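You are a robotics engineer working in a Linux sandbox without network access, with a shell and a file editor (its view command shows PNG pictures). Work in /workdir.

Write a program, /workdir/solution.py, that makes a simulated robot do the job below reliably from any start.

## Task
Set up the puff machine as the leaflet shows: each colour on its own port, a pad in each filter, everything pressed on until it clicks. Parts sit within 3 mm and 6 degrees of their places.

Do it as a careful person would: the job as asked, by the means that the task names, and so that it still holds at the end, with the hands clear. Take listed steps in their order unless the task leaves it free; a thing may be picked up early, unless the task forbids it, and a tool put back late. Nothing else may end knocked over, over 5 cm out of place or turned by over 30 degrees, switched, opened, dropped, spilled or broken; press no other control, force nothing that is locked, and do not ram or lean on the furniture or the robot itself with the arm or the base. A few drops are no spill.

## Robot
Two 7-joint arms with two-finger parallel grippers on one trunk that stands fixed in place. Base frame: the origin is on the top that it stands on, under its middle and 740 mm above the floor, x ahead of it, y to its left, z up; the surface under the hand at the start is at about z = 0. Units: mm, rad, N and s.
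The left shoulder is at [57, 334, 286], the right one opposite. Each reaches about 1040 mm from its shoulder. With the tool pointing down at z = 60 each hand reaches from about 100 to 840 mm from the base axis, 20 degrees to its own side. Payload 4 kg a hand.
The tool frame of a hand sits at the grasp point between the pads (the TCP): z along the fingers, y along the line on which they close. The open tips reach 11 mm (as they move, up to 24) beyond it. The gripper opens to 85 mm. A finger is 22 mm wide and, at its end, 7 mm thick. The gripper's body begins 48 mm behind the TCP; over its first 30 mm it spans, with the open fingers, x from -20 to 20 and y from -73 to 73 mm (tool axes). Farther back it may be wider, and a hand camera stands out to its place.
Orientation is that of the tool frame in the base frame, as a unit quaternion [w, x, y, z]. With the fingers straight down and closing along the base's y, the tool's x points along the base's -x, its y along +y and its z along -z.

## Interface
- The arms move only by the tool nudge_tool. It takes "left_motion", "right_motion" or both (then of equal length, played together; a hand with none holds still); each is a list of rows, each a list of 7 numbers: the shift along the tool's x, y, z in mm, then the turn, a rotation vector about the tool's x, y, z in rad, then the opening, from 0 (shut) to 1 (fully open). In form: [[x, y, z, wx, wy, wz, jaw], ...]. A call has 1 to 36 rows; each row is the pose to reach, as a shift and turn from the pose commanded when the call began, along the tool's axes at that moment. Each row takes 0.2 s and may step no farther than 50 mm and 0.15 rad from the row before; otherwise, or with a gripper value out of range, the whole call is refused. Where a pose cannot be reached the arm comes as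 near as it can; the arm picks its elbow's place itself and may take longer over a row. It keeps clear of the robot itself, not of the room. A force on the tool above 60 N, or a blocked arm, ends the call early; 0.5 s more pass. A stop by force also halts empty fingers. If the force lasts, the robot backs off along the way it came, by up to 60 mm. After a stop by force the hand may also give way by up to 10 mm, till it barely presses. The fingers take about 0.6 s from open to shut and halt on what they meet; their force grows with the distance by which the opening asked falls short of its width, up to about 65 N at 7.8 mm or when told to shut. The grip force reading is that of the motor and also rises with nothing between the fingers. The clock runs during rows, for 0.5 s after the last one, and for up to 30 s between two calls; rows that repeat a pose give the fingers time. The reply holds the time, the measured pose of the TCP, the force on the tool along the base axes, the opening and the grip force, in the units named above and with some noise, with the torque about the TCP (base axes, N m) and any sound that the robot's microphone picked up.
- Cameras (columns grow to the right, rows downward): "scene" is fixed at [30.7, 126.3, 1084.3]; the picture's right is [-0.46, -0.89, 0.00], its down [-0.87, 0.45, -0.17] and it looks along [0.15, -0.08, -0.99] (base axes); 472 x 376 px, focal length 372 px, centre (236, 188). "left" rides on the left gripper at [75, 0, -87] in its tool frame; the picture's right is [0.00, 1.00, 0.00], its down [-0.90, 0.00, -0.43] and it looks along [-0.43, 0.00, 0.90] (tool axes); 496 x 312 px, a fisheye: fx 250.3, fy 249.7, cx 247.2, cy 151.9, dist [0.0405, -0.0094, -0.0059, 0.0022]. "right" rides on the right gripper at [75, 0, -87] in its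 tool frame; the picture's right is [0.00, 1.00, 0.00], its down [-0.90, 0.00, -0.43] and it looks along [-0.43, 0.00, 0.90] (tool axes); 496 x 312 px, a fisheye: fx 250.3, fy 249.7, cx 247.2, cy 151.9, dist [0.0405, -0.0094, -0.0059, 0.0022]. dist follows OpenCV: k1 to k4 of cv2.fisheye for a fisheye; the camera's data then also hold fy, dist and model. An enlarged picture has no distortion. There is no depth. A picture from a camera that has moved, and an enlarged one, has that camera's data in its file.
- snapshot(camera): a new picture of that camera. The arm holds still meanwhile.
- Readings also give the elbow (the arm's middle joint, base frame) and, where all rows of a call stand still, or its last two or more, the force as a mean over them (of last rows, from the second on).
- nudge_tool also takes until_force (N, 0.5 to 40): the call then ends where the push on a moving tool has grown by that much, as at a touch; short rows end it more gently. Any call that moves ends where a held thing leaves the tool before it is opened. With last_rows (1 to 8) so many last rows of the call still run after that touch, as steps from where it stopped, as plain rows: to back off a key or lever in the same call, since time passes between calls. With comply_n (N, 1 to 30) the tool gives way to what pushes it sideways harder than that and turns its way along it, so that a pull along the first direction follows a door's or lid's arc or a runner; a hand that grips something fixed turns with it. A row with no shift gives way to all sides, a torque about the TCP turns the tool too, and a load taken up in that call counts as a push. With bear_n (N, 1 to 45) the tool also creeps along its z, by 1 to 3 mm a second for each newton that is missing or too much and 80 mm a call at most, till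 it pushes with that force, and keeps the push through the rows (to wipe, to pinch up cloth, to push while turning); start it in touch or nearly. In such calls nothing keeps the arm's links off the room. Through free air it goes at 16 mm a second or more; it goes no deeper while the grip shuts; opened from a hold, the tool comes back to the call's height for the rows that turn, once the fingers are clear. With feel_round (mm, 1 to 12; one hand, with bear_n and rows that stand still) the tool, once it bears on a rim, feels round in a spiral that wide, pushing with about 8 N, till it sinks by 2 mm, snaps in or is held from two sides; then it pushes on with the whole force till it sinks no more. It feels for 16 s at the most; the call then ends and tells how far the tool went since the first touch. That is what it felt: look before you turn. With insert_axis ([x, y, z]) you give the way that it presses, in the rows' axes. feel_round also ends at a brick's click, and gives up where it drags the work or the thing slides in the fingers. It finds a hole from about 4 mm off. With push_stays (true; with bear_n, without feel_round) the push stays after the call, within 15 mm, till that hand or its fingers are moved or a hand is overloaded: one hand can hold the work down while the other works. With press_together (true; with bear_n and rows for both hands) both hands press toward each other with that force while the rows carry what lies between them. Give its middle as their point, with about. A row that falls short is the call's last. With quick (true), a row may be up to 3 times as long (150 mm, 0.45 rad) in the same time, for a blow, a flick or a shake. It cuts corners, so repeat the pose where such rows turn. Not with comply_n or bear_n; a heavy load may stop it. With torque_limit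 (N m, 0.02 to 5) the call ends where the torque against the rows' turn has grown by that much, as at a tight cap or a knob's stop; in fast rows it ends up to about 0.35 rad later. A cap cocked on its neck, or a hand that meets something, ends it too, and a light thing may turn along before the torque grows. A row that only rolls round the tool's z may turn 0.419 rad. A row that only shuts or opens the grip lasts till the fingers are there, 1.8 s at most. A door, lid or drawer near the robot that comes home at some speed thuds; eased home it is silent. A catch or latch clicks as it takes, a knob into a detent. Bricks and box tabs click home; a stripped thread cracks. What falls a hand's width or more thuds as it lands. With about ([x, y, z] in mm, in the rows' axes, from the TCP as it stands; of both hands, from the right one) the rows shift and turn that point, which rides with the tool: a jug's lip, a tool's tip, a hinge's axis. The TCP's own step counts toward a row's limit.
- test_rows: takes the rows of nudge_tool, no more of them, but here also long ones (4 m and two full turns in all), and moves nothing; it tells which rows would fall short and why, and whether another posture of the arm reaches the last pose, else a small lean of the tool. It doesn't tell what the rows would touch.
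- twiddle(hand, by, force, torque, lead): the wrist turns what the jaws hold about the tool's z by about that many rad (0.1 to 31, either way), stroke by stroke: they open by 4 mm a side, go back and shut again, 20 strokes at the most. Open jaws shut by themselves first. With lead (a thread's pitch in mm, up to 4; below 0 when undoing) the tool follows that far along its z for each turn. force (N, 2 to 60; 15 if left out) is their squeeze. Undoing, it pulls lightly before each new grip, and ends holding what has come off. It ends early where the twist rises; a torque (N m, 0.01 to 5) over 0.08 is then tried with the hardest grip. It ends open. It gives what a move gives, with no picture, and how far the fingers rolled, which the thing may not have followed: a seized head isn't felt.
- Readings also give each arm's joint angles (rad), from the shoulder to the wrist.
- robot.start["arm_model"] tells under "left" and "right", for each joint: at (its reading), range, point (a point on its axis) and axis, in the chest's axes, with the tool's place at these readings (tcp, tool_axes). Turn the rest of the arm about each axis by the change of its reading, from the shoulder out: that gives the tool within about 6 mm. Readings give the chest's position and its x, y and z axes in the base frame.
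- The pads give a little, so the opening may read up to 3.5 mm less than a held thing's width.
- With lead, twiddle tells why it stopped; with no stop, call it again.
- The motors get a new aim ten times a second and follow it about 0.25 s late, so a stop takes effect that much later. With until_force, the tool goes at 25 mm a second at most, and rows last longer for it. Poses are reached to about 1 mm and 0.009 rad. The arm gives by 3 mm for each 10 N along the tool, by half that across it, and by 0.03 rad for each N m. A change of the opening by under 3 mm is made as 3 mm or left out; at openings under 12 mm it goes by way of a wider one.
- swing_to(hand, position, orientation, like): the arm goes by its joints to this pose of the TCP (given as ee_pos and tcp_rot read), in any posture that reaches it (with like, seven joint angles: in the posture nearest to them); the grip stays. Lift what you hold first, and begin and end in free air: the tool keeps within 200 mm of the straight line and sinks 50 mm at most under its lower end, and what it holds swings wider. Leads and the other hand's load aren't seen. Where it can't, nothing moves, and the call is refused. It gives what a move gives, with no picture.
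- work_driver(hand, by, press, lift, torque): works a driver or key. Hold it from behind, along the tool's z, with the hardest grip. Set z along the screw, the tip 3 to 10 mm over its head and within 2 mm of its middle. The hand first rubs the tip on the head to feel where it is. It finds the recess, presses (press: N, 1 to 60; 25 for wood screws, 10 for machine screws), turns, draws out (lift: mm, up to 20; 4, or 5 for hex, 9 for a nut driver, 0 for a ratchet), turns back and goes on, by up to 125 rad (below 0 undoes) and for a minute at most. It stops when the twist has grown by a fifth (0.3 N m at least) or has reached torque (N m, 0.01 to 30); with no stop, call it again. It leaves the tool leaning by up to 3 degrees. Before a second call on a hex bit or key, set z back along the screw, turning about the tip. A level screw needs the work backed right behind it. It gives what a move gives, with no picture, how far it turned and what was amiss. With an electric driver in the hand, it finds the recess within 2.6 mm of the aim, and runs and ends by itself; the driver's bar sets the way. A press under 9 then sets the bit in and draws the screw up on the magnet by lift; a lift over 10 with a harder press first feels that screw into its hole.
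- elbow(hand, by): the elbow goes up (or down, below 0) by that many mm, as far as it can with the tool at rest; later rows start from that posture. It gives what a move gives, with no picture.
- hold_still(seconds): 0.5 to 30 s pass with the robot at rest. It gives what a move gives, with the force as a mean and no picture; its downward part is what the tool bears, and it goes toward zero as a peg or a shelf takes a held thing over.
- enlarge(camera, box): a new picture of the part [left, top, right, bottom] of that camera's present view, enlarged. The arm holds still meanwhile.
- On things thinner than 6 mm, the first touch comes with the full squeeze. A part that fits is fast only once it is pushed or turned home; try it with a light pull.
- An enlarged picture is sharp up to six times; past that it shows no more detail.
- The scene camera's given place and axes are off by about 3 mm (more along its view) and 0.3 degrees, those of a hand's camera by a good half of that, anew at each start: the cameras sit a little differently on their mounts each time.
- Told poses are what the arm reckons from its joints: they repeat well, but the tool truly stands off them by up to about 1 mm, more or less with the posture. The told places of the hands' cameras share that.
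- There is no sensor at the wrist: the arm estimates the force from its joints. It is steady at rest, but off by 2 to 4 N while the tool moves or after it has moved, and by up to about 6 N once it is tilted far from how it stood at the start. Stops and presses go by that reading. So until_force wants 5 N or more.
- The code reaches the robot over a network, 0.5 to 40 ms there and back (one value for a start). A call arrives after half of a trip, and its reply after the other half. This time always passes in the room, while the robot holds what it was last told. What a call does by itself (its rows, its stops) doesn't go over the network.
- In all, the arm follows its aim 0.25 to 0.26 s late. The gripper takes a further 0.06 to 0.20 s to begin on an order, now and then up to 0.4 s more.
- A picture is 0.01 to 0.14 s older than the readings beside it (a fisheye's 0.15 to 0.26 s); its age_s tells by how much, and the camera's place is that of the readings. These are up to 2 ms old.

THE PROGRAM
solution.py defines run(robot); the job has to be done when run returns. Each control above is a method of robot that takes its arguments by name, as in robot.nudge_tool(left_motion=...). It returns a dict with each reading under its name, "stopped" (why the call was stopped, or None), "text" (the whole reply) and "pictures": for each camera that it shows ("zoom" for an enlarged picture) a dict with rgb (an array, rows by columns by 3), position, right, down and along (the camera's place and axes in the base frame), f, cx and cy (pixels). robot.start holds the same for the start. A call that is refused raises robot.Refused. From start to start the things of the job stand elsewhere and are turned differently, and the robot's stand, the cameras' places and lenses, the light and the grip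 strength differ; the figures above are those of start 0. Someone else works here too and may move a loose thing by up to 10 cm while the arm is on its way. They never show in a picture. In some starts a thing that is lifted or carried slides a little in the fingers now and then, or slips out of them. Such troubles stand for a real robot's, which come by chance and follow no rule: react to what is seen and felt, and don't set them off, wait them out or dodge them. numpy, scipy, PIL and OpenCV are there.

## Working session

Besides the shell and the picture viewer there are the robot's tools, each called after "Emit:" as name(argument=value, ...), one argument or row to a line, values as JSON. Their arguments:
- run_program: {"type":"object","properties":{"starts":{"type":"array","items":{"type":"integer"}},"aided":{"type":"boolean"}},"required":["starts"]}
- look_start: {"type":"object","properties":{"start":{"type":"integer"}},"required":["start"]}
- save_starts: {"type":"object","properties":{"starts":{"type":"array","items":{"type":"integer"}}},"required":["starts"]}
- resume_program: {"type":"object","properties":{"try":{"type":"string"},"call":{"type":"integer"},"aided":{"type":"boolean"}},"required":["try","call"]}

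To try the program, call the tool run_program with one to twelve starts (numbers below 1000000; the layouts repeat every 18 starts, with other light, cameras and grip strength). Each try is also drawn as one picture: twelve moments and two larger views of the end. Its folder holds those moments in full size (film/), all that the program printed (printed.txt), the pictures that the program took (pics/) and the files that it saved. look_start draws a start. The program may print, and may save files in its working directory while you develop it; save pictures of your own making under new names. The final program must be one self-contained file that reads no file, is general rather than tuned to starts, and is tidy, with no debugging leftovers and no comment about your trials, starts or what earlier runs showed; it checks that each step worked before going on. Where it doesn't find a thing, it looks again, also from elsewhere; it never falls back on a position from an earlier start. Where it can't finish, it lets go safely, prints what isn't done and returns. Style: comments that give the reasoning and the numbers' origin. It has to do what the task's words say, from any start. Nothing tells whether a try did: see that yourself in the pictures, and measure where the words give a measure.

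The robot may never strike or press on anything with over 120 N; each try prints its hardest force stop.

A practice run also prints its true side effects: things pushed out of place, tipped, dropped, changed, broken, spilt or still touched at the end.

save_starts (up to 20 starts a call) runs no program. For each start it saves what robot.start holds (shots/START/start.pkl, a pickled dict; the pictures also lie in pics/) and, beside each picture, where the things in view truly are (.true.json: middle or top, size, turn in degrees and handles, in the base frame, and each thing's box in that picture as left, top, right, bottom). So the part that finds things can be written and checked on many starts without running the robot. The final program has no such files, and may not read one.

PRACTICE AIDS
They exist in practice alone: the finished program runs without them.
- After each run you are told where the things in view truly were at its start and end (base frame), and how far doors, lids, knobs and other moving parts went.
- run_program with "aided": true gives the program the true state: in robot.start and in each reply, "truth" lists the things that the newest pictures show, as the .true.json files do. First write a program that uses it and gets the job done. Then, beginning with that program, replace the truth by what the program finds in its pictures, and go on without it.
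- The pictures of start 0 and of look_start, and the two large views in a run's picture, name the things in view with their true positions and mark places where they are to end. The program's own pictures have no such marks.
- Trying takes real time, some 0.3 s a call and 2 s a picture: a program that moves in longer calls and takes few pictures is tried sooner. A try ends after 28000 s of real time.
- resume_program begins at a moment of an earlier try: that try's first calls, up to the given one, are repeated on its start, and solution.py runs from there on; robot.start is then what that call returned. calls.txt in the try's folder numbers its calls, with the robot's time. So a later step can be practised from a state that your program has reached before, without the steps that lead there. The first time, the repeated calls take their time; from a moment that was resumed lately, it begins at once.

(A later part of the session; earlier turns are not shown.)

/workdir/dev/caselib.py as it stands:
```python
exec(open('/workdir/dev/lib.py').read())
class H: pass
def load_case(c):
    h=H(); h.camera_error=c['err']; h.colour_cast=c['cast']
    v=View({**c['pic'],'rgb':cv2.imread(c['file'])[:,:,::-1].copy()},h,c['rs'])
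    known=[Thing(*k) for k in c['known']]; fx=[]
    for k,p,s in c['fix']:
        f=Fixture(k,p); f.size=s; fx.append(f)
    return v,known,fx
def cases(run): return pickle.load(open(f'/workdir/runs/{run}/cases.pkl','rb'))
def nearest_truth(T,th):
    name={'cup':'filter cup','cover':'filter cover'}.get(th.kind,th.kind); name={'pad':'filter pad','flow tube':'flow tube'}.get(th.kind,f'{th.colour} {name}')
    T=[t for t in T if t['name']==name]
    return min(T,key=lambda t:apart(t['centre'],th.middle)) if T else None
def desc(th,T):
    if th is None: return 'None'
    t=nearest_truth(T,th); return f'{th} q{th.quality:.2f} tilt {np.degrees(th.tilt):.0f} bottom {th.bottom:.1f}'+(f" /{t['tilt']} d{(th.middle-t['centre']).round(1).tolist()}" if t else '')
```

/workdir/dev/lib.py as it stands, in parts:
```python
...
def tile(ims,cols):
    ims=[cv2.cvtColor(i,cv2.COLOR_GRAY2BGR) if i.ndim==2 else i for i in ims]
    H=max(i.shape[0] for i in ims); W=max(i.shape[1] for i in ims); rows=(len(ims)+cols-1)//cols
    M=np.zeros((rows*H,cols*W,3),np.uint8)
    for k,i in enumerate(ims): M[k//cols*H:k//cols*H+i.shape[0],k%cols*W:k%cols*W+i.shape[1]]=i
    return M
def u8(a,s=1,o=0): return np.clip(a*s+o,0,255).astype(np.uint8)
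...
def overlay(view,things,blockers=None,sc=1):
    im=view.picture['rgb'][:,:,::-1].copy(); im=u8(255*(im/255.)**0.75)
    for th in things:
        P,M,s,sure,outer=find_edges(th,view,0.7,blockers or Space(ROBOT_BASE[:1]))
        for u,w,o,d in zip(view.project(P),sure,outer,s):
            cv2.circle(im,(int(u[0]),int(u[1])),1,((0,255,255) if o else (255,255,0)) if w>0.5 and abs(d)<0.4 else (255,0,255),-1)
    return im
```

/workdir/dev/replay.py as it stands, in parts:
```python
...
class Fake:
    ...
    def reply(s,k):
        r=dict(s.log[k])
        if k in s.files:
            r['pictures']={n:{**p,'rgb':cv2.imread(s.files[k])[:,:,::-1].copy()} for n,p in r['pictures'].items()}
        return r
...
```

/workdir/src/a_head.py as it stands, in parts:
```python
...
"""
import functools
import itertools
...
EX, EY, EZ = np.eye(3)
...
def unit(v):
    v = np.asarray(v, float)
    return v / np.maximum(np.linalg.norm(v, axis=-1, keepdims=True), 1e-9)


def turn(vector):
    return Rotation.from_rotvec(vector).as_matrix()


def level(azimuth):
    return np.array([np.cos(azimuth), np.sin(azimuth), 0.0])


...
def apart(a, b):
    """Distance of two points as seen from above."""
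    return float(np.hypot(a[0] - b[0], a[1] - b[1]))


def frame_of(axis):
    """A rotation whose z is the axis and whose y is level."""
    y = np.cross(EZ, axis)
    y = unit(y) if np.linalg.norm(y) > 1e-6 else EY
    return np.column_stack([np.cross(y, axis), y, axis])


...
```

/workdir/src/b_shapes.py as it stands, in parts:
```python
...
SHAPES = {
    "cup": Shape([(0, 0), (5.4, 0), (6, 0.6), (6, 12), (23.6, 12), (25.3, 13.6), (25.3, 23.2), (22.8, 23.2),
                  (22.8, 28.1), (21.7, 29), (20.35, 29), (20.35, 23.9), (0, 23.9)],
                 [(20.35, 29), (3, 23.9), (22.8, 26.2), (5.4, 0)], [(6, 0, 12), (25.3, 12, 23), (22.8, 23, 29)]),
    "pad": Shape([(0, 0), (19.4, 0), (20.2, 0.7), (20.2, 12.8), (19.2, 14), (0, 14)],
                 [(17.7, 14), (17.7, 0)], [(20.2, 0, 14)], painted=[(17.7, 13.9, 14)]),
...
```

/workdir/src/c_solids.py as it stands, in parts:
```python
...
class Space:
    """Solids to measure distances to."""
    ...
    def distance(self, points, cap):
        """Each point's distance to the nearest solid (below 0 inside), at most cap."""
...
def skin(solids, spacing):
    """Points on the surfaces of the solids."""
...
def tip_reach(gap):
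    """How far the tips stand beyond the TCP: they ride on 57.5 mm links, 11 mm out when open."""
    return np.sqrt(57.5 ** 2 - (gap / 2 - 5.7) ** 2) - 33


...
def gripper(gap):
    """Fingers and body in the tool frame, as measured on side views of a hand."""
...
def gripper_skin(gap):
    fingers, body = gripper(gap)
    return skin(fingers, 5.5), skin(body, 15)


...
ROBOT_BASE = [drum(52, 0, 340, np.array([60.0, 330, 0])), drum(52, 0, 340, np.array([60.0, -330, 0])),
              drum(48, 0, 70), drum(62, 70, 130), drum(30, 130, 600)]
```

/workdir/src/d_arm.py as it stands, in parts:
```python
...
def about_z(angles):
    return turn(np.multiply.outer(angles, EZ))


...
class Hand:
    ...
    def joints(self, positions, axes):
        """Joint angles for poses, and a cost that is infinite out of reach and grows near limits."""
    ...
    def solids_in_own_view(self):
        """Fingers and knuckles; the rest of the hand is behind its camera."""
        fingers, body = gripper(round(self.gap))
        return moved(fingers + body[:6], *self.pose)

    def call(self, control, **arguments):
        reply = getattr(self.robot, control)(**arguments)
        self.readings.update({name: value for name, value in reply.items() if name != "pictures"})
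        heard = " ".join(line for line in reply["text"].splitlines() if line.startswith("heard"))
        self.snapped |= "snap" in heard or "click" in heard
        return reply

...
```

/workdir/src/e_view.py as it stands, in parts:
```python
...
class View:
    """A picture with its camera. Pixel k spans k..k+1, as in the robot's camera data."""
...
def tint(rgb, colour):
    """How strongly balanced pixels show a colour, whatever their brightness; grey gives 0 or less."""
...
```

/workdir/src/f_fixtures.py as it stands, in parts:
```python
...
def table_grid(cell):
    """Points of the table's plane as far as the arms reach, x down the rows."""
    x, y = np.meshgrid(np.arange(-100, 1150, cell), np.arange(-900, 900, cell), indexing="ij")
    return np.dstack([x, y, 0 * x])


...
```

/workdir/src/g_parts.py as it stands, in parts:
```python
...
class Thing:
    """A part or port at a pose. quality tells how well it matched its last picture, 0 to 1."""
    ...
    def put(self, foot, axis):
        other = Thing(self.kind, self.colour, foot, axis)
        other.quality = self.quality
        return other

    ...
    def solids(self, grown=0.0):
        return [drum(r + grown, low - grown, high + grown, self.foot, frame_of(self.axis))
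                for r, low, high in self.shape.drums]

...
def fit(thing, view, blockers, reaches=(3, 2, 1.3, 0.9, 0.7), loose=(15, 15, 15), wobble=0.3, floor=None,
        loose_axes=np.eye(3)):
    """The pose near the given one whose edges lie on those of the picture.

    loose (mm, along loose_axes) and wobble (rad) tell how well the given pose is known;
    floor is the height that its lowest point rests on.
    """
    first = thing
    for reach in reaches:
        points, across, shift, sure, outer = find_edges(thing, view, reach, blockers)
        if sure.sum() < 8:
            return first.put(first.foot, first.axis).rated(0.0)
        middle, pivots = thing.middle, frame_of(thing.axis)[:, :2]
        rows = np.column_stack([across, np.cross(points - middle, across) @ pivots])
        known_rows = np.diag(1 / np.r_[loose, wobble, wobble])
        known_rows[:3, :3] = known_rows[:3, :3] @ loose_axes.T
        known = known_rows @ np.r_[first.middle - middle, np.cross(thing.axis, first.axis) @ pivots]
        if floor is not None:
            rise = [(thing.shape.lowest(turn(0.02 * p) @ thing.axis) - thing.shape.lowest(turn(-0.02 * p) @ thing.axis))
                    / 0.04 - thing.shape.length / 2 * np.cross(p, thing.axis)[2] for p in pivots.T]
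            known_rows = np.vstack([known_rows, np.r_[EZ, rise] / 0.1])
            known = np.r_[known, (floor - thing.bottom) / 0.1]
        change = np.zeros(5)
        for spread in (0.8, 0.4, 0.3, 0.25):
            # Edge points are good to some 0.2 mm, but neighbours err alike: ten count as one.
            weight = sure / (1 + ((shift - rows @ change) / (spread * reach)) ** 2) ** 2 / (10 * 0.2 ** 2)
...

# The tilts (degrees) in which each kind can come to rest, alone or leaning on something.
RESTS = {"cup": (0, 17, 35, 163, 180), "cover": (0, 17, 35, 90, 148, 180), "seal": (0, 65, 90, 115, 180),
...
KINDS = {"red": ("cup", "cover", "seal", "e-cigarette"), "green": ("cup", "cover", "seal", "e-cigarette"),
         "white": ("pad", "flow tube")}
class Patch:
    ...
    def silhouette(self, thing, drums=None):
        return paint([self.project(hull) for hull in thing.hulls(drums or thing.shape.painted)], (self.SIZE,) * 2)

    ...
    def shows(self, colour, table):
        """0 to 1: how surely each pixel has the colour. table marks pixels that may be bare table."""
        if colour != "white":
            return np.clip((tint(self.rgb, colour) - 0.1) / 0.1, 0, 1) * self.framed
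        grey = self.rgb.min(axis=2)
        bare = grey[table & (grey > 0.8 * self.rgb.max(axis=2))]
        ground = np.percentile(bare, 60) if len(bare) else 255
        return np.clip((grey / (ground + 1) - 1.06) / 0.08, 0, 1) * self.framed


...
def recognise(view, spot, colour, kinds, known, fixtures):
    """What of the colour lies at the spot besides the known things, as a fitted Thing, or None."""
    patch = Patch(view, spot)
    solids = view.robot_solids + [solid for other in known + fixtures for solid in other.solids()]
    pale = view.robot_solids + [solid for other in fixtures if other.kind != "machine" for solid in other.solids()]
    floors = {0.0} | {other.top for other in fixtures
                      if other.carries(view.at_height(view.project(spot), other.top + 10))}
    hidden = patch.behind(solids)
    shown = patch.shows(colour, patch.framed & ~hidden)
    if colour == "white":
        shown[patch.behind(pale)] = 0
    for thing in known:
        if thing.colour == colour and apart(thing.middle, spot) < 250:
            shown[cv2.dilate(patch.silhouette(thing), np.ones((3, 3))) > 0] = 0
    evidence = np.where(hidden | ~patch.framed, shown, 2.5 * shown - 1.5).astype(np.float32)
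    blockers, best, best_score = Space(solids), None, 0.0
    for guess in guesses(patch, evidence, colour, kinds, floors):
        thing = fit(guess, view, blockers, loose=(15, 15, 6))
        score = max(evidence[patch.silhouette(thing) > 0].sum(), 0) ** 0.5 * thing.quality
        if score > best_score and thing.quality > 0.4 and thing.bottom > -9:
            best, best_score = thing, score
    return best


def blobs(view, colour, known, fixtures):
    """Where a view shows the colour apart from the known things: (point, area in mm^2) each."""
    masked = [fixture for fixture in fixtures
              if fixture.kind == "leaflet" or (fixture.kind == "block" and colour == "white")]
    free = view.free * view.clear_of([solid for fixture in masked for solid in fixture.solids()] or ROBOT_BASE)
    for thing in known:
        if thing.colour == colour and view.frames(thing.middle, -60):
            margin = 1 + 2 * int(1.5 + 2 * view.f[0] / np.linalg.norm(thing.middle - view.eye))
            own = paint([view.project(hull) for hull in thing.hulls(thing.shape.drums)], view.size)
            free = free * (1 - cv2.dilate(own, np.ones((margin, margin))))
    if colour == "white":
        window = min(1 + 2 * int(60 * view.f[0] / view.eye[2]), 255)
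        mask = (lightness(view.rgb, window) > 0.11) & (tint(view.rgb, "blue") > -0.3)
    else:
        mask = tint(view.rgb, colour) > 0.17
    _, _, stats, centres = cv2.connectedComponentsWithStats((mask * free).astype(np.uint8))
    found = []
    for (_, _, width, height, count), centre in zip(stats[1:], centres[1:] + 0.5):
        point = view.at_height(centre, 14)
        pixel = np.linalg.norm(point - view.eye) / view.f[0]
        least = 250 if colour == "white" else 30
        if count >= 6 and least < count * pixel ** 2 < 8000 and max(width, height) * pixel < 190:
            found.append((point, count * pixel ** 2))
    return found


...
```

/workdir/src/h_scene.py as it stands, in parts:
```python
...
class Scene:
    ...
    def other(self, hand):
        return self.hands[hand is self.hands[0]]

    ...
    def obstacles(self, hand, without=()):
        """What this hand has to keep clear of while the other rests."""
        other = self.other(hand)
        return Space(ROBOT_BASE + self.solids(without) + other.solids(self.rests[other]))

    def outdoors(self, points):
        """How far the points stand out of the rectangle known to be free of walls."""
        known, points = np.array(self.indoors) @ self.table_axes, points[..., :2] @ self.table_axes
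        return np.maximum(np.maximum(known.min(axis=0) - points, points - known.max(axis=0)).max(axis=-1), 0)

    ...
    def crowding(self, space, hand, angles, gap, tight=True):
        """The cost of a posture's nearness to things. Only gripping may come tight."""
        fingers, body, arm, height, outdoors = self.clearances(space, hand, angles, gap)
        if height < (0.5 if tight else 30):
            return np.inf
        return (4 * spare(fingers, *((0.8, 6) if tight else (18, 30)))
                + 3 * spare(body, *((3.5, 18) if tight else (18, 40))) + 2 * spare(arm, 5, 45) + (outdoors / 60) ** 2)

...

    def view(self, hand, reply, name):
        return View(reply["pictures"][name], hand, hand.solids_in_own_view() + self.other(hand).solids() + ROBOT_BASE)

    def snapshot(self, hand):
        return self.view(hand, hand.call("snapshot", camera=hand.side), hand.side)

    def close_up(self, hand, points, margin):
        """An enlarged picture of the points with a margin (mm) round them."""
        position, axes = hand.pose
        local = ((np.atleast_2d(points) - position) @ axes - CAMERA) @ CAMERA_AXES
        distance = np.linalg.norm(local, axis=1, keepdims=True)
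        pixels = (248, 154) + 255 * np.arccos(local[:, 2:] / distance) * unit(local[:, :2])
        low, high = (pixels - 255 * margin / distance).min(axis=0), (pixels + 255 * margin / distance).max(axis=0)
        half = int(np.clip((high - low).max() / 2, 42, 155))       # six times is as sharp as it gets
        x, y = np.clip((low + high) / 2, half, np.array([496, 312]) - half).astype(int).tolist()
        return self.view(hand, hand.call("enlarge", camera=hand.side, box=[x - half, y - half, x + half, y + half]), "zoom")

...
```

View /tmp/a.png

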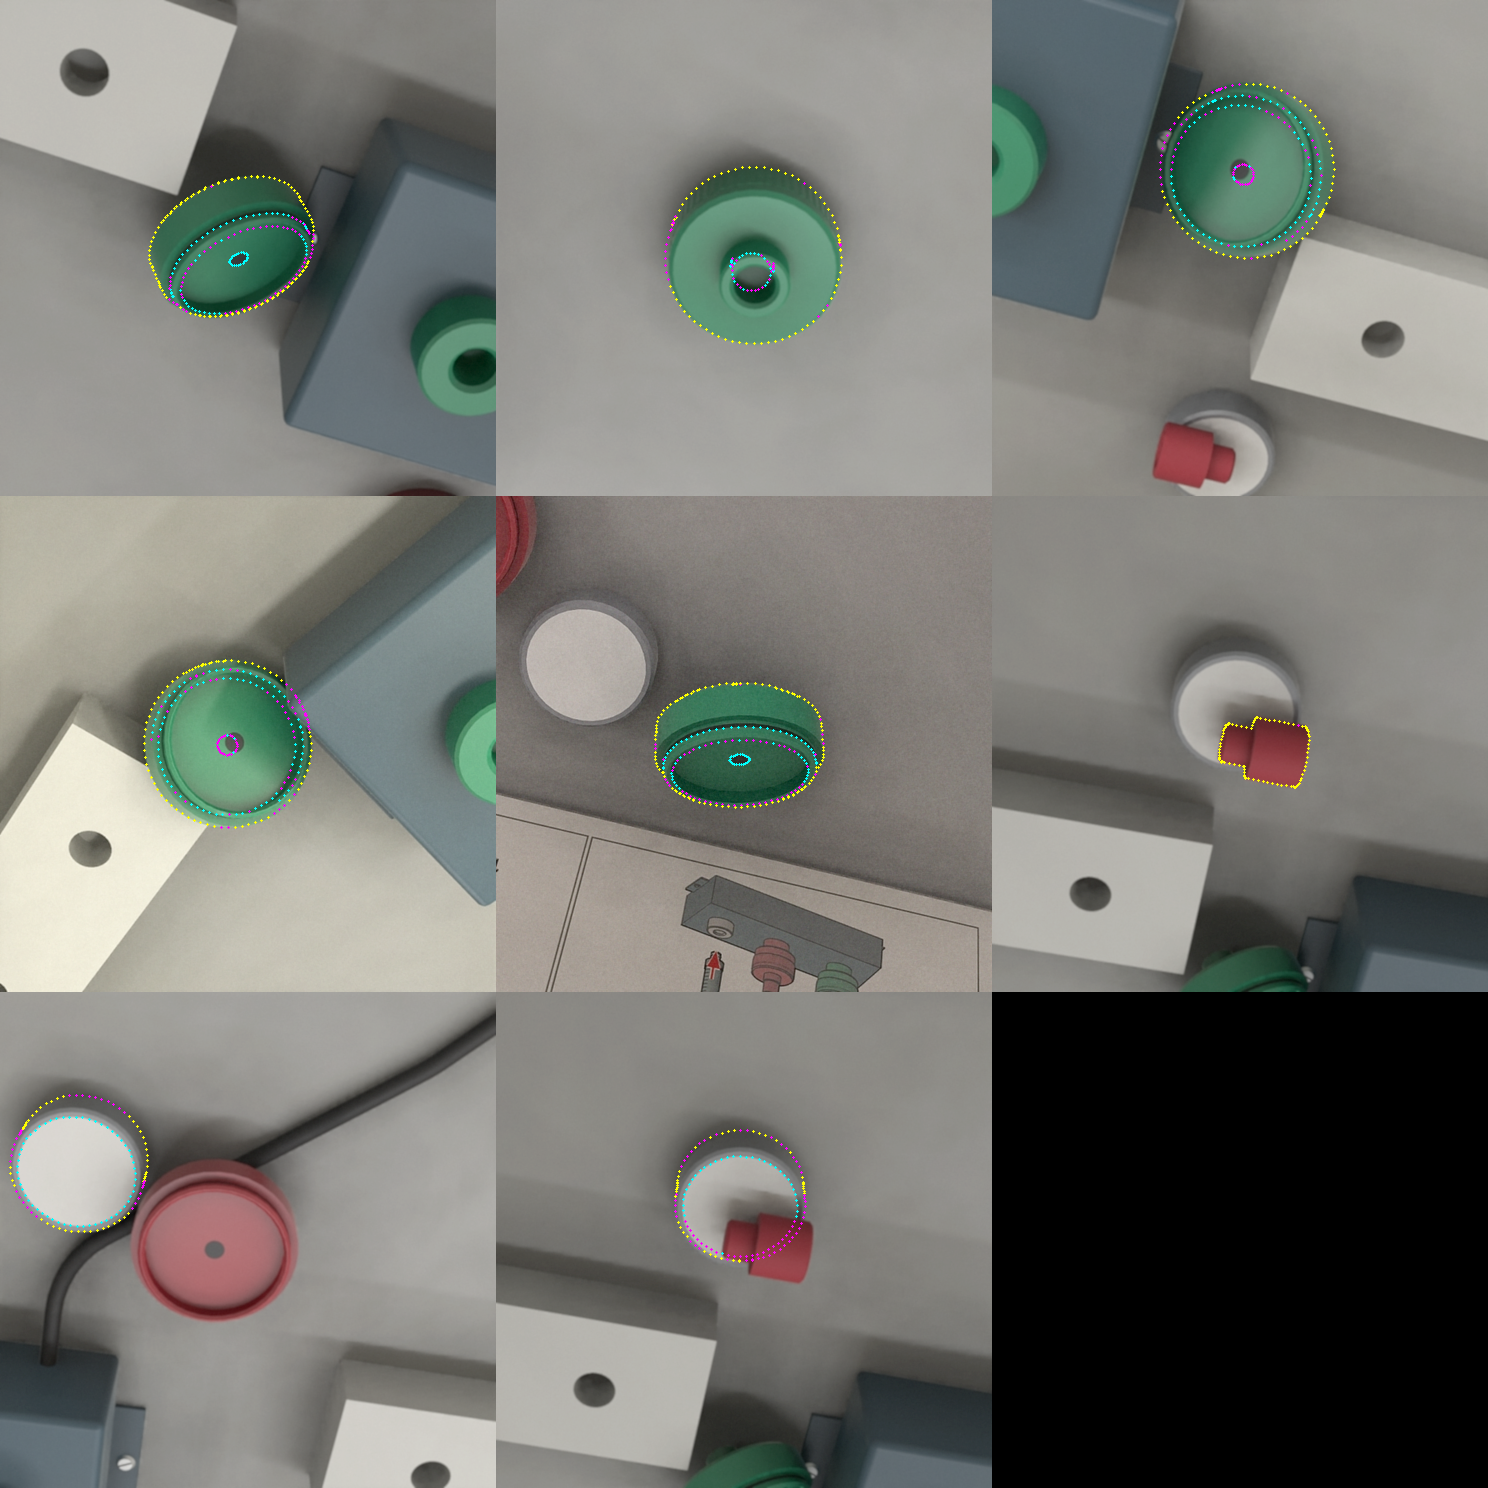

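```bash
cd /workdir && cat > /tmp/t.py <<'E'
exec(open('/workdir/dev/caselib.py').read())
ims=[]
for run,col,f in (('012_start1','green','093'),('012_start1','green','098'),('013_start4','green','089')):
  C,T=cases(run)
  for c in C:
    if c['colour']!=col or f+'_' not in c['file']: continue
    v,known,fx=load_case(c)
    p=max(blobs(v,col,known,fx),key=lambda x:x[1])[0]
    of=fit
    def fit(g,*a,**k):
        t=of(g,*a,**k); print('   ',g.kind,round(np.degrees(g.tilt)),'->',desc(t,T)); 
        if t.kind=='cover' and t.tilt<0.2 and f=='093': ims.append(overlay(v,[t]))
        return t
    print(run,f,desc(recognise(v,p,col,KINDS[col],known,fx),T)); fit=of
cv2.imwrite('/tmp/a.png',tile(ims,3))
E
python /tmp/t.py
```

```text
    cup 35 -> green cup q0.40 tilt 39 bottom 10.2 /34 d[-103.8, -544.0, 12.1]
    cup 0 -> green cup q0.45 tilt 4 bottom 4.5 /34 d[-106.6, -547.2, 4.3]
    cup 180 -> green cup q0.59 tilt 174 bottom 8.6 /34 d[-106.6, -547.3, 10.3]
    cup 163 -> green cup q0.63 tilt 168 bottom 12.9 /34 d[-102.6, -544.7, 16.5]
    cup 35 -> green cup q0.44 tilt 33 bottom 12.3 /34 d[-102.1, -546.8, 12.4]
    cup 17 -> green cup q0.44 tilt 13 bottom 4.5 /34 d[-106.1, -547.0, 4.9]
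    cup 17 -> green cup q0.40 tilt 15 bottom 2.4 /34 d[-107.9, -547.7, 2.8]
    cup 163 -> green cup q0.46 tilt 171 bottom 8.0 /34 d[-107.1, -549.0, 10.7]
012_start1 093 green cup q0.63 tilt 168 bottom 12.9 /34 d[-102.6, -544.7, 16.5]
    cup 180 -> green cup q0.52 tilt 176 bottom 3.7 /34 d[-0.3, 2.6, 4.6]
    cup 163 -> green cup q0.55 tilt 169 bottom -1.9 /34 d[0.6, 2.0, 1.5]
    cup 35 -> green cup q0.56 tilt 30 bottom -1.9 /34 d[-1.0, 3.4, -1.6]
    cup 35 -> green cup q0.50 tilt 30 bottom 2.7 /34 d[-1.2, 0.2, 3.0]
    cup 17 -> green cup q0.55 tilt 9 bottom -3.3 /34 d[0.2, 2.7, -3.1]
    cup 163 -> green cup q0.59 tilt 164 bottom 0.9 /34 d[-2.0, 1.1, 5.6]
    cup 0 -> green cup q0.58 tilt 9 bottom -4.1 /34 d[0.3, 2.8, -3.9]
    cup 17 -> green cup q0.64 tilt 16 bottom -2.3 /34 d[-0.1, 2.5, -1.9]
    cover 90 -> green cover q0.32 tilt 90 bottom -1.0 /0 d[100.2, 553.9, 10.6]
012_start1 098 green cup q0.64 tilt 16 bottom -2.3 /34 d[-0.1, 2.5, -1.9]
    cup 180 -> green cup q0.59 tilt 170 bottom 3.5 /37 d[0.1, -0.5, 5.4]
    cup 163 -> green cup q0.51 tilt 164 bottom 0.7 /37 d[-1.1, -1.1, 4.5]
    cup 17 -> green cup q0.46 tilt 11 bottom 2.5 /37 d[1.1, -1.1, 1.8]
    cup 35 -> green cup q0.56 tilt 27 bottom 0.5 /37 d[1.1, 0.5, -0.1]
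    cup 163 -> green cup q0.52 tilt 164 bottom 6.0 /37 d[0.3, 1.3, 10.0]
    cup 35 -> green cup q0.57 tilt 32 bottom 3.4 /37 d[-0.7, -2.5, 2.6]
    cup 17 -> green cup q0.64 tilt 20 bottom -2.1 /37 d[-1.5, 0.3, -2.7]
    cup 0 -> green cup q0.63 tilt 6 bottom -0.1 /37 d[-0.6, -0.2, -1.1]
    cover 148 -> green cover q0.36 tilt 151 bottom -0.9 /0 d[187.0, 62.7, 1.6]
    cover 35 -> green cover q0.41 tilt 32 bottom -3.1 /0 d[180.6, 62.7, 8.2]
    cover 90 -> green cover q0.39 tilt 84 bottom 0.8 /0 d[195.3, 56.8, 13.6]
    cover 90 -> green cover q0.36 tilt 91 bottom 9.2 /0 d[187.5, 58.2, 20.7]
    cover 148 -> green cover q0.45 tilt 151 bottom -12.7 /0 d[182.2, 60.9, -10.2]
    cover 17 -> green cover q0.35 tilt 18 bottom -1.0 /0 d[183.0, 61.8, 5.8]
    cover 0 -> green cover q0.42 tilt 8 bottom -6.2 /0 d[179.9, 63.8, -3.0]
    cover 17 -> green cover q0.39 tilt 15 bottom -3.8 /0 d[183.5, 62.0, 2.0]
    cover 35 -> green cover q0.36 tilt 38 bottom 3.1 /0 d[187.2, 61.3, 15.8]
    cover 180 -> green cover q0.49 tilt 168 bottom -13.8 /0 d[179.4, 66.5, -12.5]
013_start4 089 green cup q0.64 tilt 20 bottom -2.1 /37 d[-1.5, 0.3, -2.7]Traceback (most recent call last):
  File "/tmp/t.py", line 15, in <module>
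    cv2.imwrite('/tmp/a.png',tile(ims,3))
                             ~~~~^^^^^^^
  File "<string>", line 7, in tile
ValueError: max() iterable argument is empty
```

```bash
cd /workdir && cat > /tmp/t.py <<'E'
exec(open('/workdir/dev/caselib.py').read())
ims=[]
for run,col,f in (('012_start1','green','093'),):
  C,T=cases(run)
  for c in C:
    if c['colour']!=col or f+'_' not in c['file']: continue
    v,known,fx=load_case(c); print([(str(k),k.middle) for k in known],blobs(v,col,known,fx))
    p=max(blobs(v,col,known,fx),key=lambda x:x[1])[0]
    og=guesses
    def guesses(patch,ev,*a):
        cv2.imwrite('/tmp/a.png',cv2.resize(tile([u8(patch.rgb[:,:,::-1]),u8(ev,60,100),u8(tint(patch.rgb,col),600,50)],3),None,fx=2,fy=2)); print(np.percentile(tint(patch.rgb,col)[110:130,100:140],[10,50,90])); return og(patch,ev,*a)
    print(run,f,desc(recognise(v,p,col,KINDS[col],known,fx),T))
E
python /tmp/t.py
```

```text
[('green e-cigarette', array([299.29, 270.68,  56.  ])), ('red e-cigarette', array([ 288.55, -391.72,   56.  ])), ('flow tube', array([ 288.13, -436.87,   58.  ])), ('red cover', array([157.39, -12.41,  14.5 ])), ('red cup', array([ 366.06, -193.3 ,   14.5 ])), ('pad', array([ 380.17, -149.39,    6.99])), ('red seal', array([355.61, 109.6 ,  10.37])), ('pad', array([366.88, 120.2 ,   2.59])), ('green cup', array([261.49, 100.58,  15.42])), ('red port', array([265.31, -58.62,  49.  ])), ('green port', array([265.09,  27.8 ,  49.  ])), ('white port', array([ 265.34, -134.81,   49.  ]))] [(array([ 148.55, -446.51,   14.  ]), np.float64(1293.339567205683))]
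[0.15 0.18 0.3 ]
012_start1 093 green cup q0.63 tilt 168 bottom 12.9 /34 d[-102.6, -544.7, 16.5]
```

View /tmp/a.png

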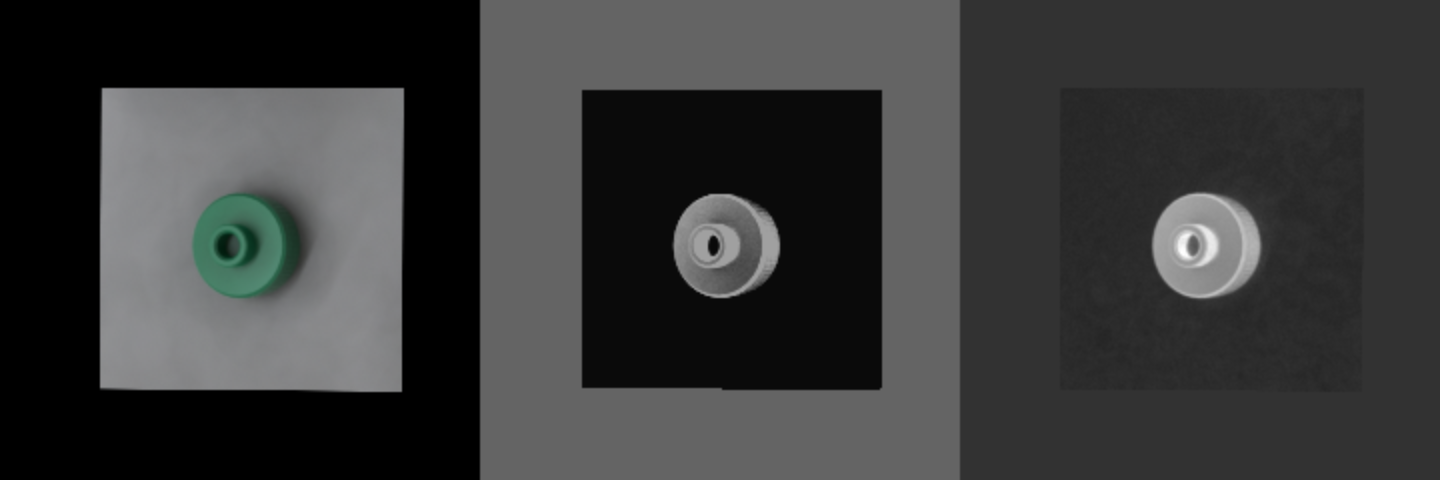

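```bash
cd /workdir && python - <<'E'
def sub(p,a,b,n=1):
    s=open(p).read(); assert s.count(a)>=1,(p,a); open(p,'w').write(s.replace(a,b))
sub('src/g_parts.py','np.clip((tint(self.rgb, colour) - 0.1) / 0.1, 0, 1)','np.clip((tint(self.rgb, colour) - 0.05) / 0.07, 0, 1)')
sub('src/g_parts.py','mask = tint(view.rgb, colour) > 0.17','mask = tint(view.rgb, colour) > 0.13')
sub('src/g_parts.py','''        loose_axes=np.eye(3)):''','''        tool=None):''')
sub('src/g_parts.py','''    loose (mm, along loose_axes) and wobble (rad) tell how well the given pose is known;
    floor is the height that its lowest point rests on.
''','''    loose (mm) and wobble (rad) tell how well the given pose is known; floor is the height that
    its lowest point rests on. For a held thing, loose is along the tool's axes, given as tool.
''')
sub('src/g_parts.py','''        known_rows[:3, :3] = known_rows[:3, :3] @ loose_axes.T
        known = known_rows @ np.r_[first.middle - middle, np.cross(thing.axis, first.axis) @ pivots]
''','''        if tool is not None:        # the flat pads let it turn only about the line that they close on
            known_rows[:3, :3] = known_rows[:3, :3] @ tool.T
            known_rows = np.vstack([known_rows, np.r_[0, 0, 0, np.cross(thing.axis, tool[:, 1]) @ pivots] / 0.006])
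        known = known_rows @ np.r_[first.middle - middle, np.cross(thing.axis, first.axis) @ pivots]
''')
sub('src/g_parts.py','''# The tilts (degrees)''','''def polish(thing, view, blockers):
    """Fits again from other tilts: a disc seen nearly along its axis looks much alike in several."""
    for _ in range(3):
        sight = unit(view.eye - thing.middle)
        axes = [thing.axis, 2 * (thing.axis @ sight) * sight - thing.axis]
        axes += [turn(0.22 * frame_of(thing.axis) @ level(a)) @ thing.axis for a in np.arange(4) * np.pi / 2]
        best = max((fit(thing.put(thing.middle - axis * thing.shape.length / 2, axis), view, blockers,
                        (2, 1.3, 0.9, 0.7), loose=(15, 15, 6)) for axis in axes), key=lambda each: each.quality)
        if best.quality < thing.quality + 0.015:
            break
        thing = best
    return thing


# The tilts (degrees)''')
sub('src/g_parts.py','''    blockers, best, best_score = Space(solids), None, 0.0
    for guess in guesses(patch, evidence, colour, kinds, floors):
        thing = fit(guess, view, blockers, loose=(15, 15, 6))
        score = max(evidence[patch.silhouette(thing) > 0].sum(), 0) ** 0.5 * thing.quality
        if score > best_score and thing.quality > 0.4 and thing.bottom > -9:
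            best, best_score = thing, score
    return best
''','''    blockers = Space(solids)

    def score(thing):
        return max(evidence[patch.silhouette(thing) > 0].sum(), 0) ** 0.5 * thing.quality * (thing.bottom > -9)

    fitted = [fit(guess, view, blockers, loose=(15, 15, 6)) for guess in guesses(patch, evidence, colour, kinds, floors)]
    fitted = sorted((thing for thing in fitted if thing.quality > 0.35), key=score)[-2:]
    best = max((polish(thing, view, blockers) for thing in fitted), key=score, default=None)
    return best if best and best.quality > 0.45 and score(best) > 0 else None
''')
sub('src/h_scene.py','''    def view(self, hand, reply, name):
        return View(reply["pictures"][name], hand, hand.solids_in_own_view() + self.other(hand).solids() + ROBOT_BASE)

    def snapshot(self, hand):
        return self.view(hand, hand.call("snapshot", camera=hand.side), hand.side)
''','''    def picture(self, hand, control, **arguments):
        # A picture is up to 0.26 s older than its camera data, so the arm has to come to rest first.
        hand.call("hold_still", seconds=0.5)
        picture = hand.call(control, camera=hand.side, **arguments)["pictures"]["zoom" if arguments else hand.side]
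        return View(picture, hand, hand.solids_in_own_view() + self.other(hand).solids() + ROBOT_BASE)

    def snapshot(self, hand):
        return self.picture(hand, "snapshot")
''')
sub('src/h_scene.py','''        return self.view(hand, hand.call("enlarge", camera=hand.side, box=[x - half, y - half, x + half, y + half]), "zoom")''','''        return self.picture(hand, "enlarge", box=[x - half, y - half, x + half, y + half])''')
E
cat > /tmp/t.py <<'E'
exec(open('/workdir/dev/caselib.py').read())
for run in sys.argv[1:]:
  C,T=cases(run); t0=time.time()
  for c in C[:24]:
    col=c['colour']
    v,known,fx=load_case(c)
    for p,a in blobs(v,col,known,fx):
        if apart(p,c['spot'])<45+np.sqrt(a)/2:
            th=recognise(v,p,col,KINDS[col],known,fx)
            print(run,c['file'][-12:-9],col,round(a),desc(th,T))
  print(time.time()-t0)
E
(python /tmp/t.py 012_start1 013_start6 > /tmp/o1 & python /tmp/t.py 013_start4 013_start2 >/tmp/o2; wait); cat /tmp/o1 /tmp/o2
```

```text
012_start1 082 red 2271 red cover q0.85 tilt 1 bottom -3.7 /0 d[-2.1, -1.1, -3.6]
012_start1 082 white 972 None
012_start1 085 red 2115 red cup q0.84 tilt 2 bottom -2.2 /0 d[-2.3, 0.7, -2.5]
012_start1 085 white 1030 pad q0.76 tilt 0 bottom -1.7 /0 d[-1.5, 0.7, -1.6]
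012_start1 085 white 1244 None
012_start1 088 red 497 red seal q0.89 tilt 90 bottom 7.2 /90 d[-2.5, -1.7, -6.2]
012_start1 088 white 541 pad q0.67 tilt 5 bottom -6.1 /0 d[-0.1, -0.8, -4.4]
012_start1 088 white 712 None
012_start1 090 green 1643 green cup q0.76 tilt 33 bottom -3.7 /34 d[-2.1, -1.3, -3.6]
012_start1 093 green 2154 green cover q0.86 tilt 0 bottom -4.3 /0 d[-6.5, -2.7, -4.7]
012_start1 095 green 420 green seal q0.88 tilt 87 bottom -3.5 /90 d[0.3, 0.2, -3.8]
012_start1 098 green 1997 green cup q0.88 tilt 33 bottom -1.4 /34 d[0.3, 3.3, -1.3]
012_start1 100 green 2167 green cover q0.87 tilt 0 bottom -3.0 /0 d[-6.4, -1.3, -3.4]
38.68921399116516
013_start6 080 red 2300 red cover q0.94 tilt 1 bottom -2.9 /0 d[-1.5, 0.6, -3.1]
013_start6 083 red 2101 red cup q0.88 tilt 3 bottom -3.1 /0 d[-0.4, 1.5, -3.3]
013_start6 083 white 735 None
013_start6 083 white 1083 None
013_start6 086 red 464 red seal q0.92 tilt 88 bottom -4.3 /90 d[-1.2, 1.6, -3.7]
013_start6 088 green 2200 green cover q0.91 tilt 0 bottom -3.5 /0 d[-0.8, 1.9, -3.8]
013_start6 088 white 2328 None
013_start6 091 green 2031 green cup q0.83 tilt 5 bottom -1.6 /6 d[-1.2, -0.6, -1.7]
013_start6 091 white 592 pad q0.70 tilt 1 bottom -2.7 /0 d[-1.5, 0.1, -2.3]
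013_start6 096 green 434 green seal q0.87 tilt 88 bottom -4.4 /90 d[-0.0, -1.7, -4.7]
013_start6 098 white 870 pad q0.64 tilt 4 bottom -6.7 /0 d[-1.1, -1.7, -5.2]
013_start6 101 white 567 None
013_start6 103 white 813 None
013_start6 105 white 718 None
013_start6 105 white 2401 None
013_start6 108 white 1833 None
013_start6 110 white 1458 None
37.873679876327515
013_start4 077 red 2317 red cover q0.92 tilt 1 bottom -1.7 /0 d[-0.7, 1.7, -1.9]
013_start4 081 red 2100 red cup q0.85 tilt 3 bottom -2.1 /0 d[-1.7, -1.0, -2.4]
013_start4 084 red 457 red seal q0.90 tilt 88 bottom -4.8 /90 d[-2.1, 1.6, -4.1]
013_start4 086 green 2182 green cover q0.87 tilt 1 bottom -3.0 /0 d[-1.9, 0.2, -3.2]
013_start4 089 green 2025 green cup q0.83 tilt 35 bottom -0.9 /37 d[-1.0, 1.4, -1.4]
013_start4 089 white 571 None
013_start4 092 green 443 green seal q0.91 tilt 91 bottom -2.1 /90 d[-1.5, -2.5, -2.3]
013_start4 094 white 885 pad q0.81 tilt 1 bottom -2.3 /0 d[-0.7, -1.3, -2.1]
013_start4 097 white 897 pad q0.83 tilt 0 bottom -2.1 /0 d[-0.1, 0.3, -2.0]
32.90360927581787
013_start2 083 red 2291 red cover q0.91 tilt 0 bottom -3.7 /0 d[-0.3, -0.9, -4.0]
013_start2 087 red 2099 red cup q0.85 tilt 2 bottom -2.7 /0 d[-0.8, -0.7, -3.1]
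013_start2 087 white 411 None
013_start2 089 red 466 red seal q0.91 tilt 89 bottom -4.2 /90 d[0.8, -3.2, -3.6]
013_start2 089 white 1242 None
013_start2 092 green 2209 green cover q0.92 tilt 0 bottom -3.4 /0 d[-0.9, -1.5, -3.8]
013_start2 094 green 2038 green cup q0.91 tilt 1 bottom -2.7 /0 d[-0.9, 0.8, -3.2]
013_start2 097 green 409 green seal q0.80 tilt 87 bottom -0.9 /90 d[-1.6, -2.1, -0.2]
013_start2 099 white 891 pad q0.74 tilt 5 bottom -5.1 /0 d[-2.3, -2.2, -3.4]
013_start2 102 white 663 None
013_start2 104 white 904 pad q0.82 tilt 0 bottom -3.0 /0 d[-1.8, -0.2, -2.9]
29.839442014694214
```

```bash
cd /workdir && cat > src/j_grips.py <<'E'


# ---------------------------------------------------------------- planning grips

@dataclasses.dataclass
class Grip:
    """How a kind of part is held and where it ends. Heights on the part count from its foot."""
    width: float        # across the wall that the pads bear on
    wall: tuple         # from and to which height that wall runs
    lowest: tuple       # how far down the fingers may reach and still clear the socket
    opening: float      # asked of the fingers: shut, but for the soft pad and the rubber seal
    gap: float          # what the fingers then read
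    seat: float         # the foot's height over the table once it is fitted
    entry: float        # how far above that it meets its socket


GRIPS = {"cup": Grip(50.6, (13.6, 23.2), (9, 12.5, 5), 0, 49, 44, 12),
         "pad": Grip(40.4, (1, 13), (6.6,), 36, 39.5, 68, 5),
         "cover": Grip(53, (0, 17), (3,), 0, 52, 68, 5),
         "seal": Grip(19.1, (9, 25), (10.3,), 14, 16, 88, 9),
         "e-cigarette": Grip(8.5, (30, 104), (70,), 0, 9, 99, 14),
         "flow tube": Grip(22, (82, 92), (74,), 0, 21, 44, 12)}
HOVER = 85.0        # from this far above, the camera sees past the fingers and what they hold


@dataclasses.dataclass
class Hold:
    """A part in the tool frame. One held end to end can only be moved, not fitted."""
    part: Thing
    width: float
    cost: float
    endwise: bool = False

    @property
    def opening(self):
        return max(self.width - 4, 0) if self.endwise else GRIPS[self.part.kind].opening

    @property
    def gap(self):
        return self.width - 2 if self.endwise else GRIPS[self.part.kind].gap


@functools.lru_cache(maxsize=None)
def holds(kind, colour):
    """The ways to hold a part, best first: across its wall, the tool at various slants to its axis."""
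    grip, shape, found = GRIPS[kind], SHAPES[kind], {}
    tip, wall = tip_reach(grip.gap), np.arange(*grip.wall, 0.25)
    body = Space(gripper(round(grip.gap))[1][4:])
    for degrees, lowest, lying in itertools.product(range(-90, 91, 15), grip.lowest, (False, True)):
        sin, cos = np.sin(np.radians(degrees)), np.cos(np.radians(degrees))
        axis, onward = np.array([sin, 0, -cos]), np.copysign(1, sin) * np.array([cos, 0, sin])
        # How far the tips' middle may go past the axis: on a lying part their corner stays off the table.
        past = np.arange(min(grip.width / 2 - 1.3 - 11 * cos, 14) if lying else 14, -12, -0.5)
        feet = tip * EZ - np.outer(past, onward) - (lowest + 11 * abs(sin)) * axis
        x, _, z = np.moveaxis(feet[:, None] + np.outer(wall, axis), -1, 0)
        # The length of wall on the 22 by 37 mm pads; near their edges it counts for less.
        contact = 0.25 * (np.clip(np.minimum(tip - z, 11 - np.abs(x)) / 4, 0, 1) * (tip - z < 37)).sum(axis=1)
        k = np.argmax(np.minimum(contact, 15) - 0.01 * np.abs(x.mean(axis=1)))
        part = Thing(kind, colour, feet[k], axis)
        if contact[k] > 2 and body.distance(skin(part.solids(), 5), 5).min() > 2:
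            cost = 10 / min(contact[k], 15) + (degrees / 60) ** 2 + 0.3 * grip.lowest.index(lowest)
            found[degrees, lowest, round(past[k])] = Hold(part, grip.width, cost)
    if shape.length < 40:
        for axis in (EY, -EY):
            foot = (tip_reach(shape.length) - min(shape.radius - 1.5, 14)) * EZ - axis * shape.length / 2
            found[tuple(axis)] = Hold(Thing(kind, colour, foot, axis), shape.length, 3, endwise=True)
    return sorted(found.values(), key=lambda hold: hold.cost)


@dataclasses.dataclass
class Stance:
    """A hand's pose for taking or leaving a part, with the opening that there is room for."""
    cost: float
    hand: Hand
    hold: Hold
    position: np.ndarray
    axes: np.ndarray
    opening: float

    def raised(self, height):
        """On the way in and out: as near to upright as the fingers' planes allow."""
        return self.position + height * unit(EZ - self.axes[2, 1] * self.axes[:, 1]), self.axes


class Planner(Survey):
    """Chooses hand, hold and turn so that there is room both where a part lies and where it goes."""

    def stance(self, space, hand, hold, thing, most=np.inf, inertia=0.0):
        """The best turn about the thing's axis for a hold, or None if all cost more than most."""
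        axes = frame_of(thing.axis) @ about_z(np.arange(72) * np.pi / 36) @ frame_of(hold.part.axis).T
        positions = thing.foot - axes @ hold.part.foot
        ups = unit(EZ - axes[:, 2, 1:2] * axes[:, :, 1])
        angles, costs = hand.joints(positions, axes)
        lean, roll = np.arccos(np.clip(-axes[:, 2, 2], -1, 1)), np.abs(axes[:, 2, 1])
        costs = (costs + 0.5 * hand.joints(positions + HOVER * ups, axes)[1] + (lean / 1.1) ** 2 + 2 * roll
                 + inertia * np.abs(angles - hand.joints(*hand.pose)[0]).max(axis=1))
        tips = positions[:, 2] + axes[:, 2] @ gripper_skin(round(hold.gap))[0][:, :, None].T[0].T[:0].T.sum(axis=1, keepdims=True)[:, 0] if False else positions[:, 2] + (axes[:, 2] @ gripper_skin(round(hold.gap))[0].T).min(axis=1)
        costs[(tips < 0.5) | (roll > 0.7)] = np.inf
        best = None
        for k in np.argsort(costs):
            if costs[k] >= most:
                break
            shut = costs[k] + self.crowding(space, hand, angles[k], hold.gap) / 2
            for room, penalty in ((16, 0), (10, 0.7), (6, 2), (3.5, 5)):
                if shut + penalty >= most:
                    break
                cost = shut + penalty + self.crowding(space, hand, angles[k], hold.width + room) / 2
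                if cost < most and roll[k] > 0.05:      # a slanted way in is not clear by itself
                    higher = hand.joints(positions[k] + 25 * ups[k], axes[k])[0]
                    cost += self.crowding(space, hand, higher, hold.width + room) / 2
                if cost < most:
                    most, best = cost, Stance(cost, hand, hold, positions[k], axes[k], hold.width + room)
        return best

    def buried(self, thing, without):
        """Whether another loose part lies over this one."""
        others = [solid for other in self.loose if other not in (thing, *without) for solid in other.solids()]
        if not others:
            return False
        points, space = skin(thing.solids(), 5), Space(others)
        now, *lifted = (space.distance(points + rise * EZ, 5).min() for rise in (0, 6, 12, 20))
        return min(lifted) < min(now - 1, -2)

    def plan(self, thing, seat=None, without=(), hands=None):
        """The stance for taking the thing so that it can then be put at the seat, or None."""
        if self.buried(thing, without):
            return None
        best, most = None, np.inf
        spaces = {hand: self.obstacles(hand, (thing, *without)) for hand in hands or self.hands}
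        for hold, hand in itertools.product(holds(thing.kind, thing.colour), spaces):
            if hold.cost >= most:
                break
            if seat and hold.endwise:
                continue
            taking = self.stance(spaces[hand], hand, hold, thing, most - hold.cost, inertia=0.25)
            if taking is None:
                continue
            taking.cost += hold.cost
            if seat:
                leaving = self.stance(spaces[hand], hand, hold, seat, most - taking.cost)
                taking.cost += leaving.cost if leaving else np.inf
            if taking.cost < most:
                best, most = taking, taking.cost
        return best

    def free_spots(self, without=()):
        """Bare places on the table, the roomiest and nearest to the middle first."""
        points = table_grid(25).reshape(-1, 3)
        points = points[(self.outdoors(points + 40) + self.outdoors(points - 40) == 0) & (points[:, 0] > 150)]
        room = Space(ROBOT_BASE + self.solids(without)).distance(points + 15 * EZ, 130)
        costs = -room + 0.15 * np.linalg.norm(points - (430, 0, 0), axis=1)
        spots = []
        for k in np.argsort(costs):
            if room[k] > 45 and all(apart(points[k], spot) > 70 for spot in spots):
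                spots.append(points[k])
        return spots[:8]
E
python - <<'E'
p='/workdir/src/j_grips.py'; s=open(p).read()
import re
a=s.index("        tips = positions[:, 2] + axes[:, 2] @ gripper_skin"); b=s.index("\n",a)
s=s[:a]+"        tips = positions[:, 2] + (axes[:, 2] @ gripper_skin(round(hold.gap))[0].T).min(axis=1)"+s[b:]
open(p,'w').write(s)
p='/workdir/src/a_head.py'; s=open(p).read(); s=s.replace("import functools","import dataclasses\nimport functools"); open(p,'w').write(s)
E
cat > /tmp/t.py <<'E'
exec(open('/workdir/dev/lib.py').read())
for k in GRIPS:
    print(k)
    for h in holds(k,'red')[:14]: print('  ',round(np.degrees(np.arctan2(h.part.axis[0],-h.part.axis[2]))),h.part.foot,round(h.cost,2),h.endwise)
    print(len(holds(k,'red')))
E
python /tmp/t.py
```

```text
cup
   0 [ 0.    0.   30.34] 1.03 False
   -15 [10.67  0.   30.74] 1.09 False
   15 [-10.67   0.    30.74] 1.09 False
   -30 [14.18  0.   29.9 ] 1.29 False
   30 [-14.18   0.    29.9 ] 1.29 False
   0 [ 0.    0.   33.84] 1.46 False
   -45 [17.52  0.   27.55] 1.61 False
   45 [-17.52   0.    27.55] 1.61 False
   0 [ 0.    0.   26.34] 1.63 False
   -15 [11.58  0.   34.13] 1.63 False
   15 [-11.58   0.    34.13] 1.63 False
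   -15 [ 4.81  0.   28.18] 1.69 False
   15 [-4.81  0.   28.18] 1.69 False
   -30 [16.36  0.   32.68] 1.86 False
41
pad
   0 [ 0.1   0.   29.36] 2.34 False
   -15 [ 9.95  0.   29.87] 2.97 False
   15 [-9.95  0.   29.87] 2.97 False
   180 [ 0.   -7.   10.49] 3 True
   0 [ 0.    7.   10.49] 3 True
   -30 [13.3   0.   29.05] 3.35 False
   30 [-13.3    0.    29.05] 3.35 False
   -45 [15.56  0.   27.53] 3.6 False
   45 [-15.56   0.    27.53] 3.6 False
   -60 [17.17  0.   25.28] 4.13 False
   60 [-17.17   0.    25.28] 4.13 False
   -75 [18.06  0.   21.9 ] 4.44 False
   75 [-18.06   0.    21.9 ] 4.44 False
   -90 [17.6   0.    8.76] 4.59 False
15
cover
   0 [ 0.   0.  23.8] 0.84 False
   -15 [ 9.24  0.   24.37] 0.97 False
   15 [-9.24  0.   24.37] 0.97 False
   -30 [11.61  0.   23.91] 1.17 False
   30 [-11.61   0.    23.91] 1.17 False
   -45 [13.28  0.   22.76] 1.49 False
   45 [-13.28   0.    22.76] 1.49 False
   -60 [14.1   0.   21.43] 1.92 False
   60 [-14.1    0.    21.43] 1.92 False
   -75 [14.58  0.   19.01] 2.47 False
   75 [-14.58   0.    19.01] 2.47 False
   180 [  0.   -14.5    9.82] 3 True
   0 [ 0.   14.5   9.82] 3 True
   -90 [14.   0.   6.8] 3.09 False
15
seal
   0 [ 0.    0.   34.75] 0.8 False
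   0 [ 2.75  0.   34.75] 0.8 False
   -15 [11.13  0.   35.08] 0.91 False
   15 [-11.13   0.    35.08] 0.91 False
   -30 [15.26  0.   33.89] 1.12 False
   30 [-15.26   0.    33.89] 1.12 False
   -15 [ 1.11  0.   37.77] 1.17 False
   15 [-1.11  0.   37.77] 1.17 False
   -45 [18.44  0.   31.58] 1.43 False
   45 [-18.44   0.    31.58] 1.43 False
   -60 [20.42  0.   28.74] 1.87 False
   60 [-20.42   0.    28.74] 1.87 False
   -30 [ 6.79  0.   38.78] 1.91 False
   30 [-6.79  0.   38.78] 1.91 False
28
e-cigarette
   0 [ 0.    0.   94.49] 0.67 False
   0 [ 8.05  0.   94.49] 0.67 False
   -15 [17.41  0.   95.24] 0.73 False
   15 [-17.41   0.    95.24] 0.73 False
   -30 [37.75  0.   89.87] 0.92 False
   30 [-37.75   0.    89.87] 0.92 False
   -45 [57.12  0.   77.36] 1.23 False
   45 [-57.12   0.    77.36] 1.23 False
   -60 [70.87  0.   60.79] 1.67 False
   60 [-70.87   0.    60.79] 1.67 False
   -75 [78.78  0.   41.97] 2.23 False
   75 [-78.78   0.    41.97] 2.23 False
   -15 [11.44  0.   96.84] 2.88 False
   15 [-11.44   0.    96.84] 2.88 False
20
flow tube
   0 [ 0.   0.  98.3] 1.0 False
   0 [ 1.3  0.  98.3] 1.0 False
   -15 [22.3   0.   97.88] 1.06 False
   -15 [19.    0.   98.77] 1.06 False
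   15 [-22.3    0.    97.88] 1.06 False
   15 [-19.     0.    98.77] 1.06 False
   -30 [43.65  0.   90.9 ] 1.25 False
   30 [-43.65   0.    90.9 ] 1.25 False
   -30 [39.9   0.   93.06] 1.3 False
   30 [-39.9    0.    93.06] 1.3 False
   -45 [61.71  0.   78.24] 1.56 False
   45 [-61.71   0.    78.24] 1.56 False
   -45 [59.18  0.   80.77] 1.69 False
   45 [-59.18   0.    80.77] 1.69 False
26
```

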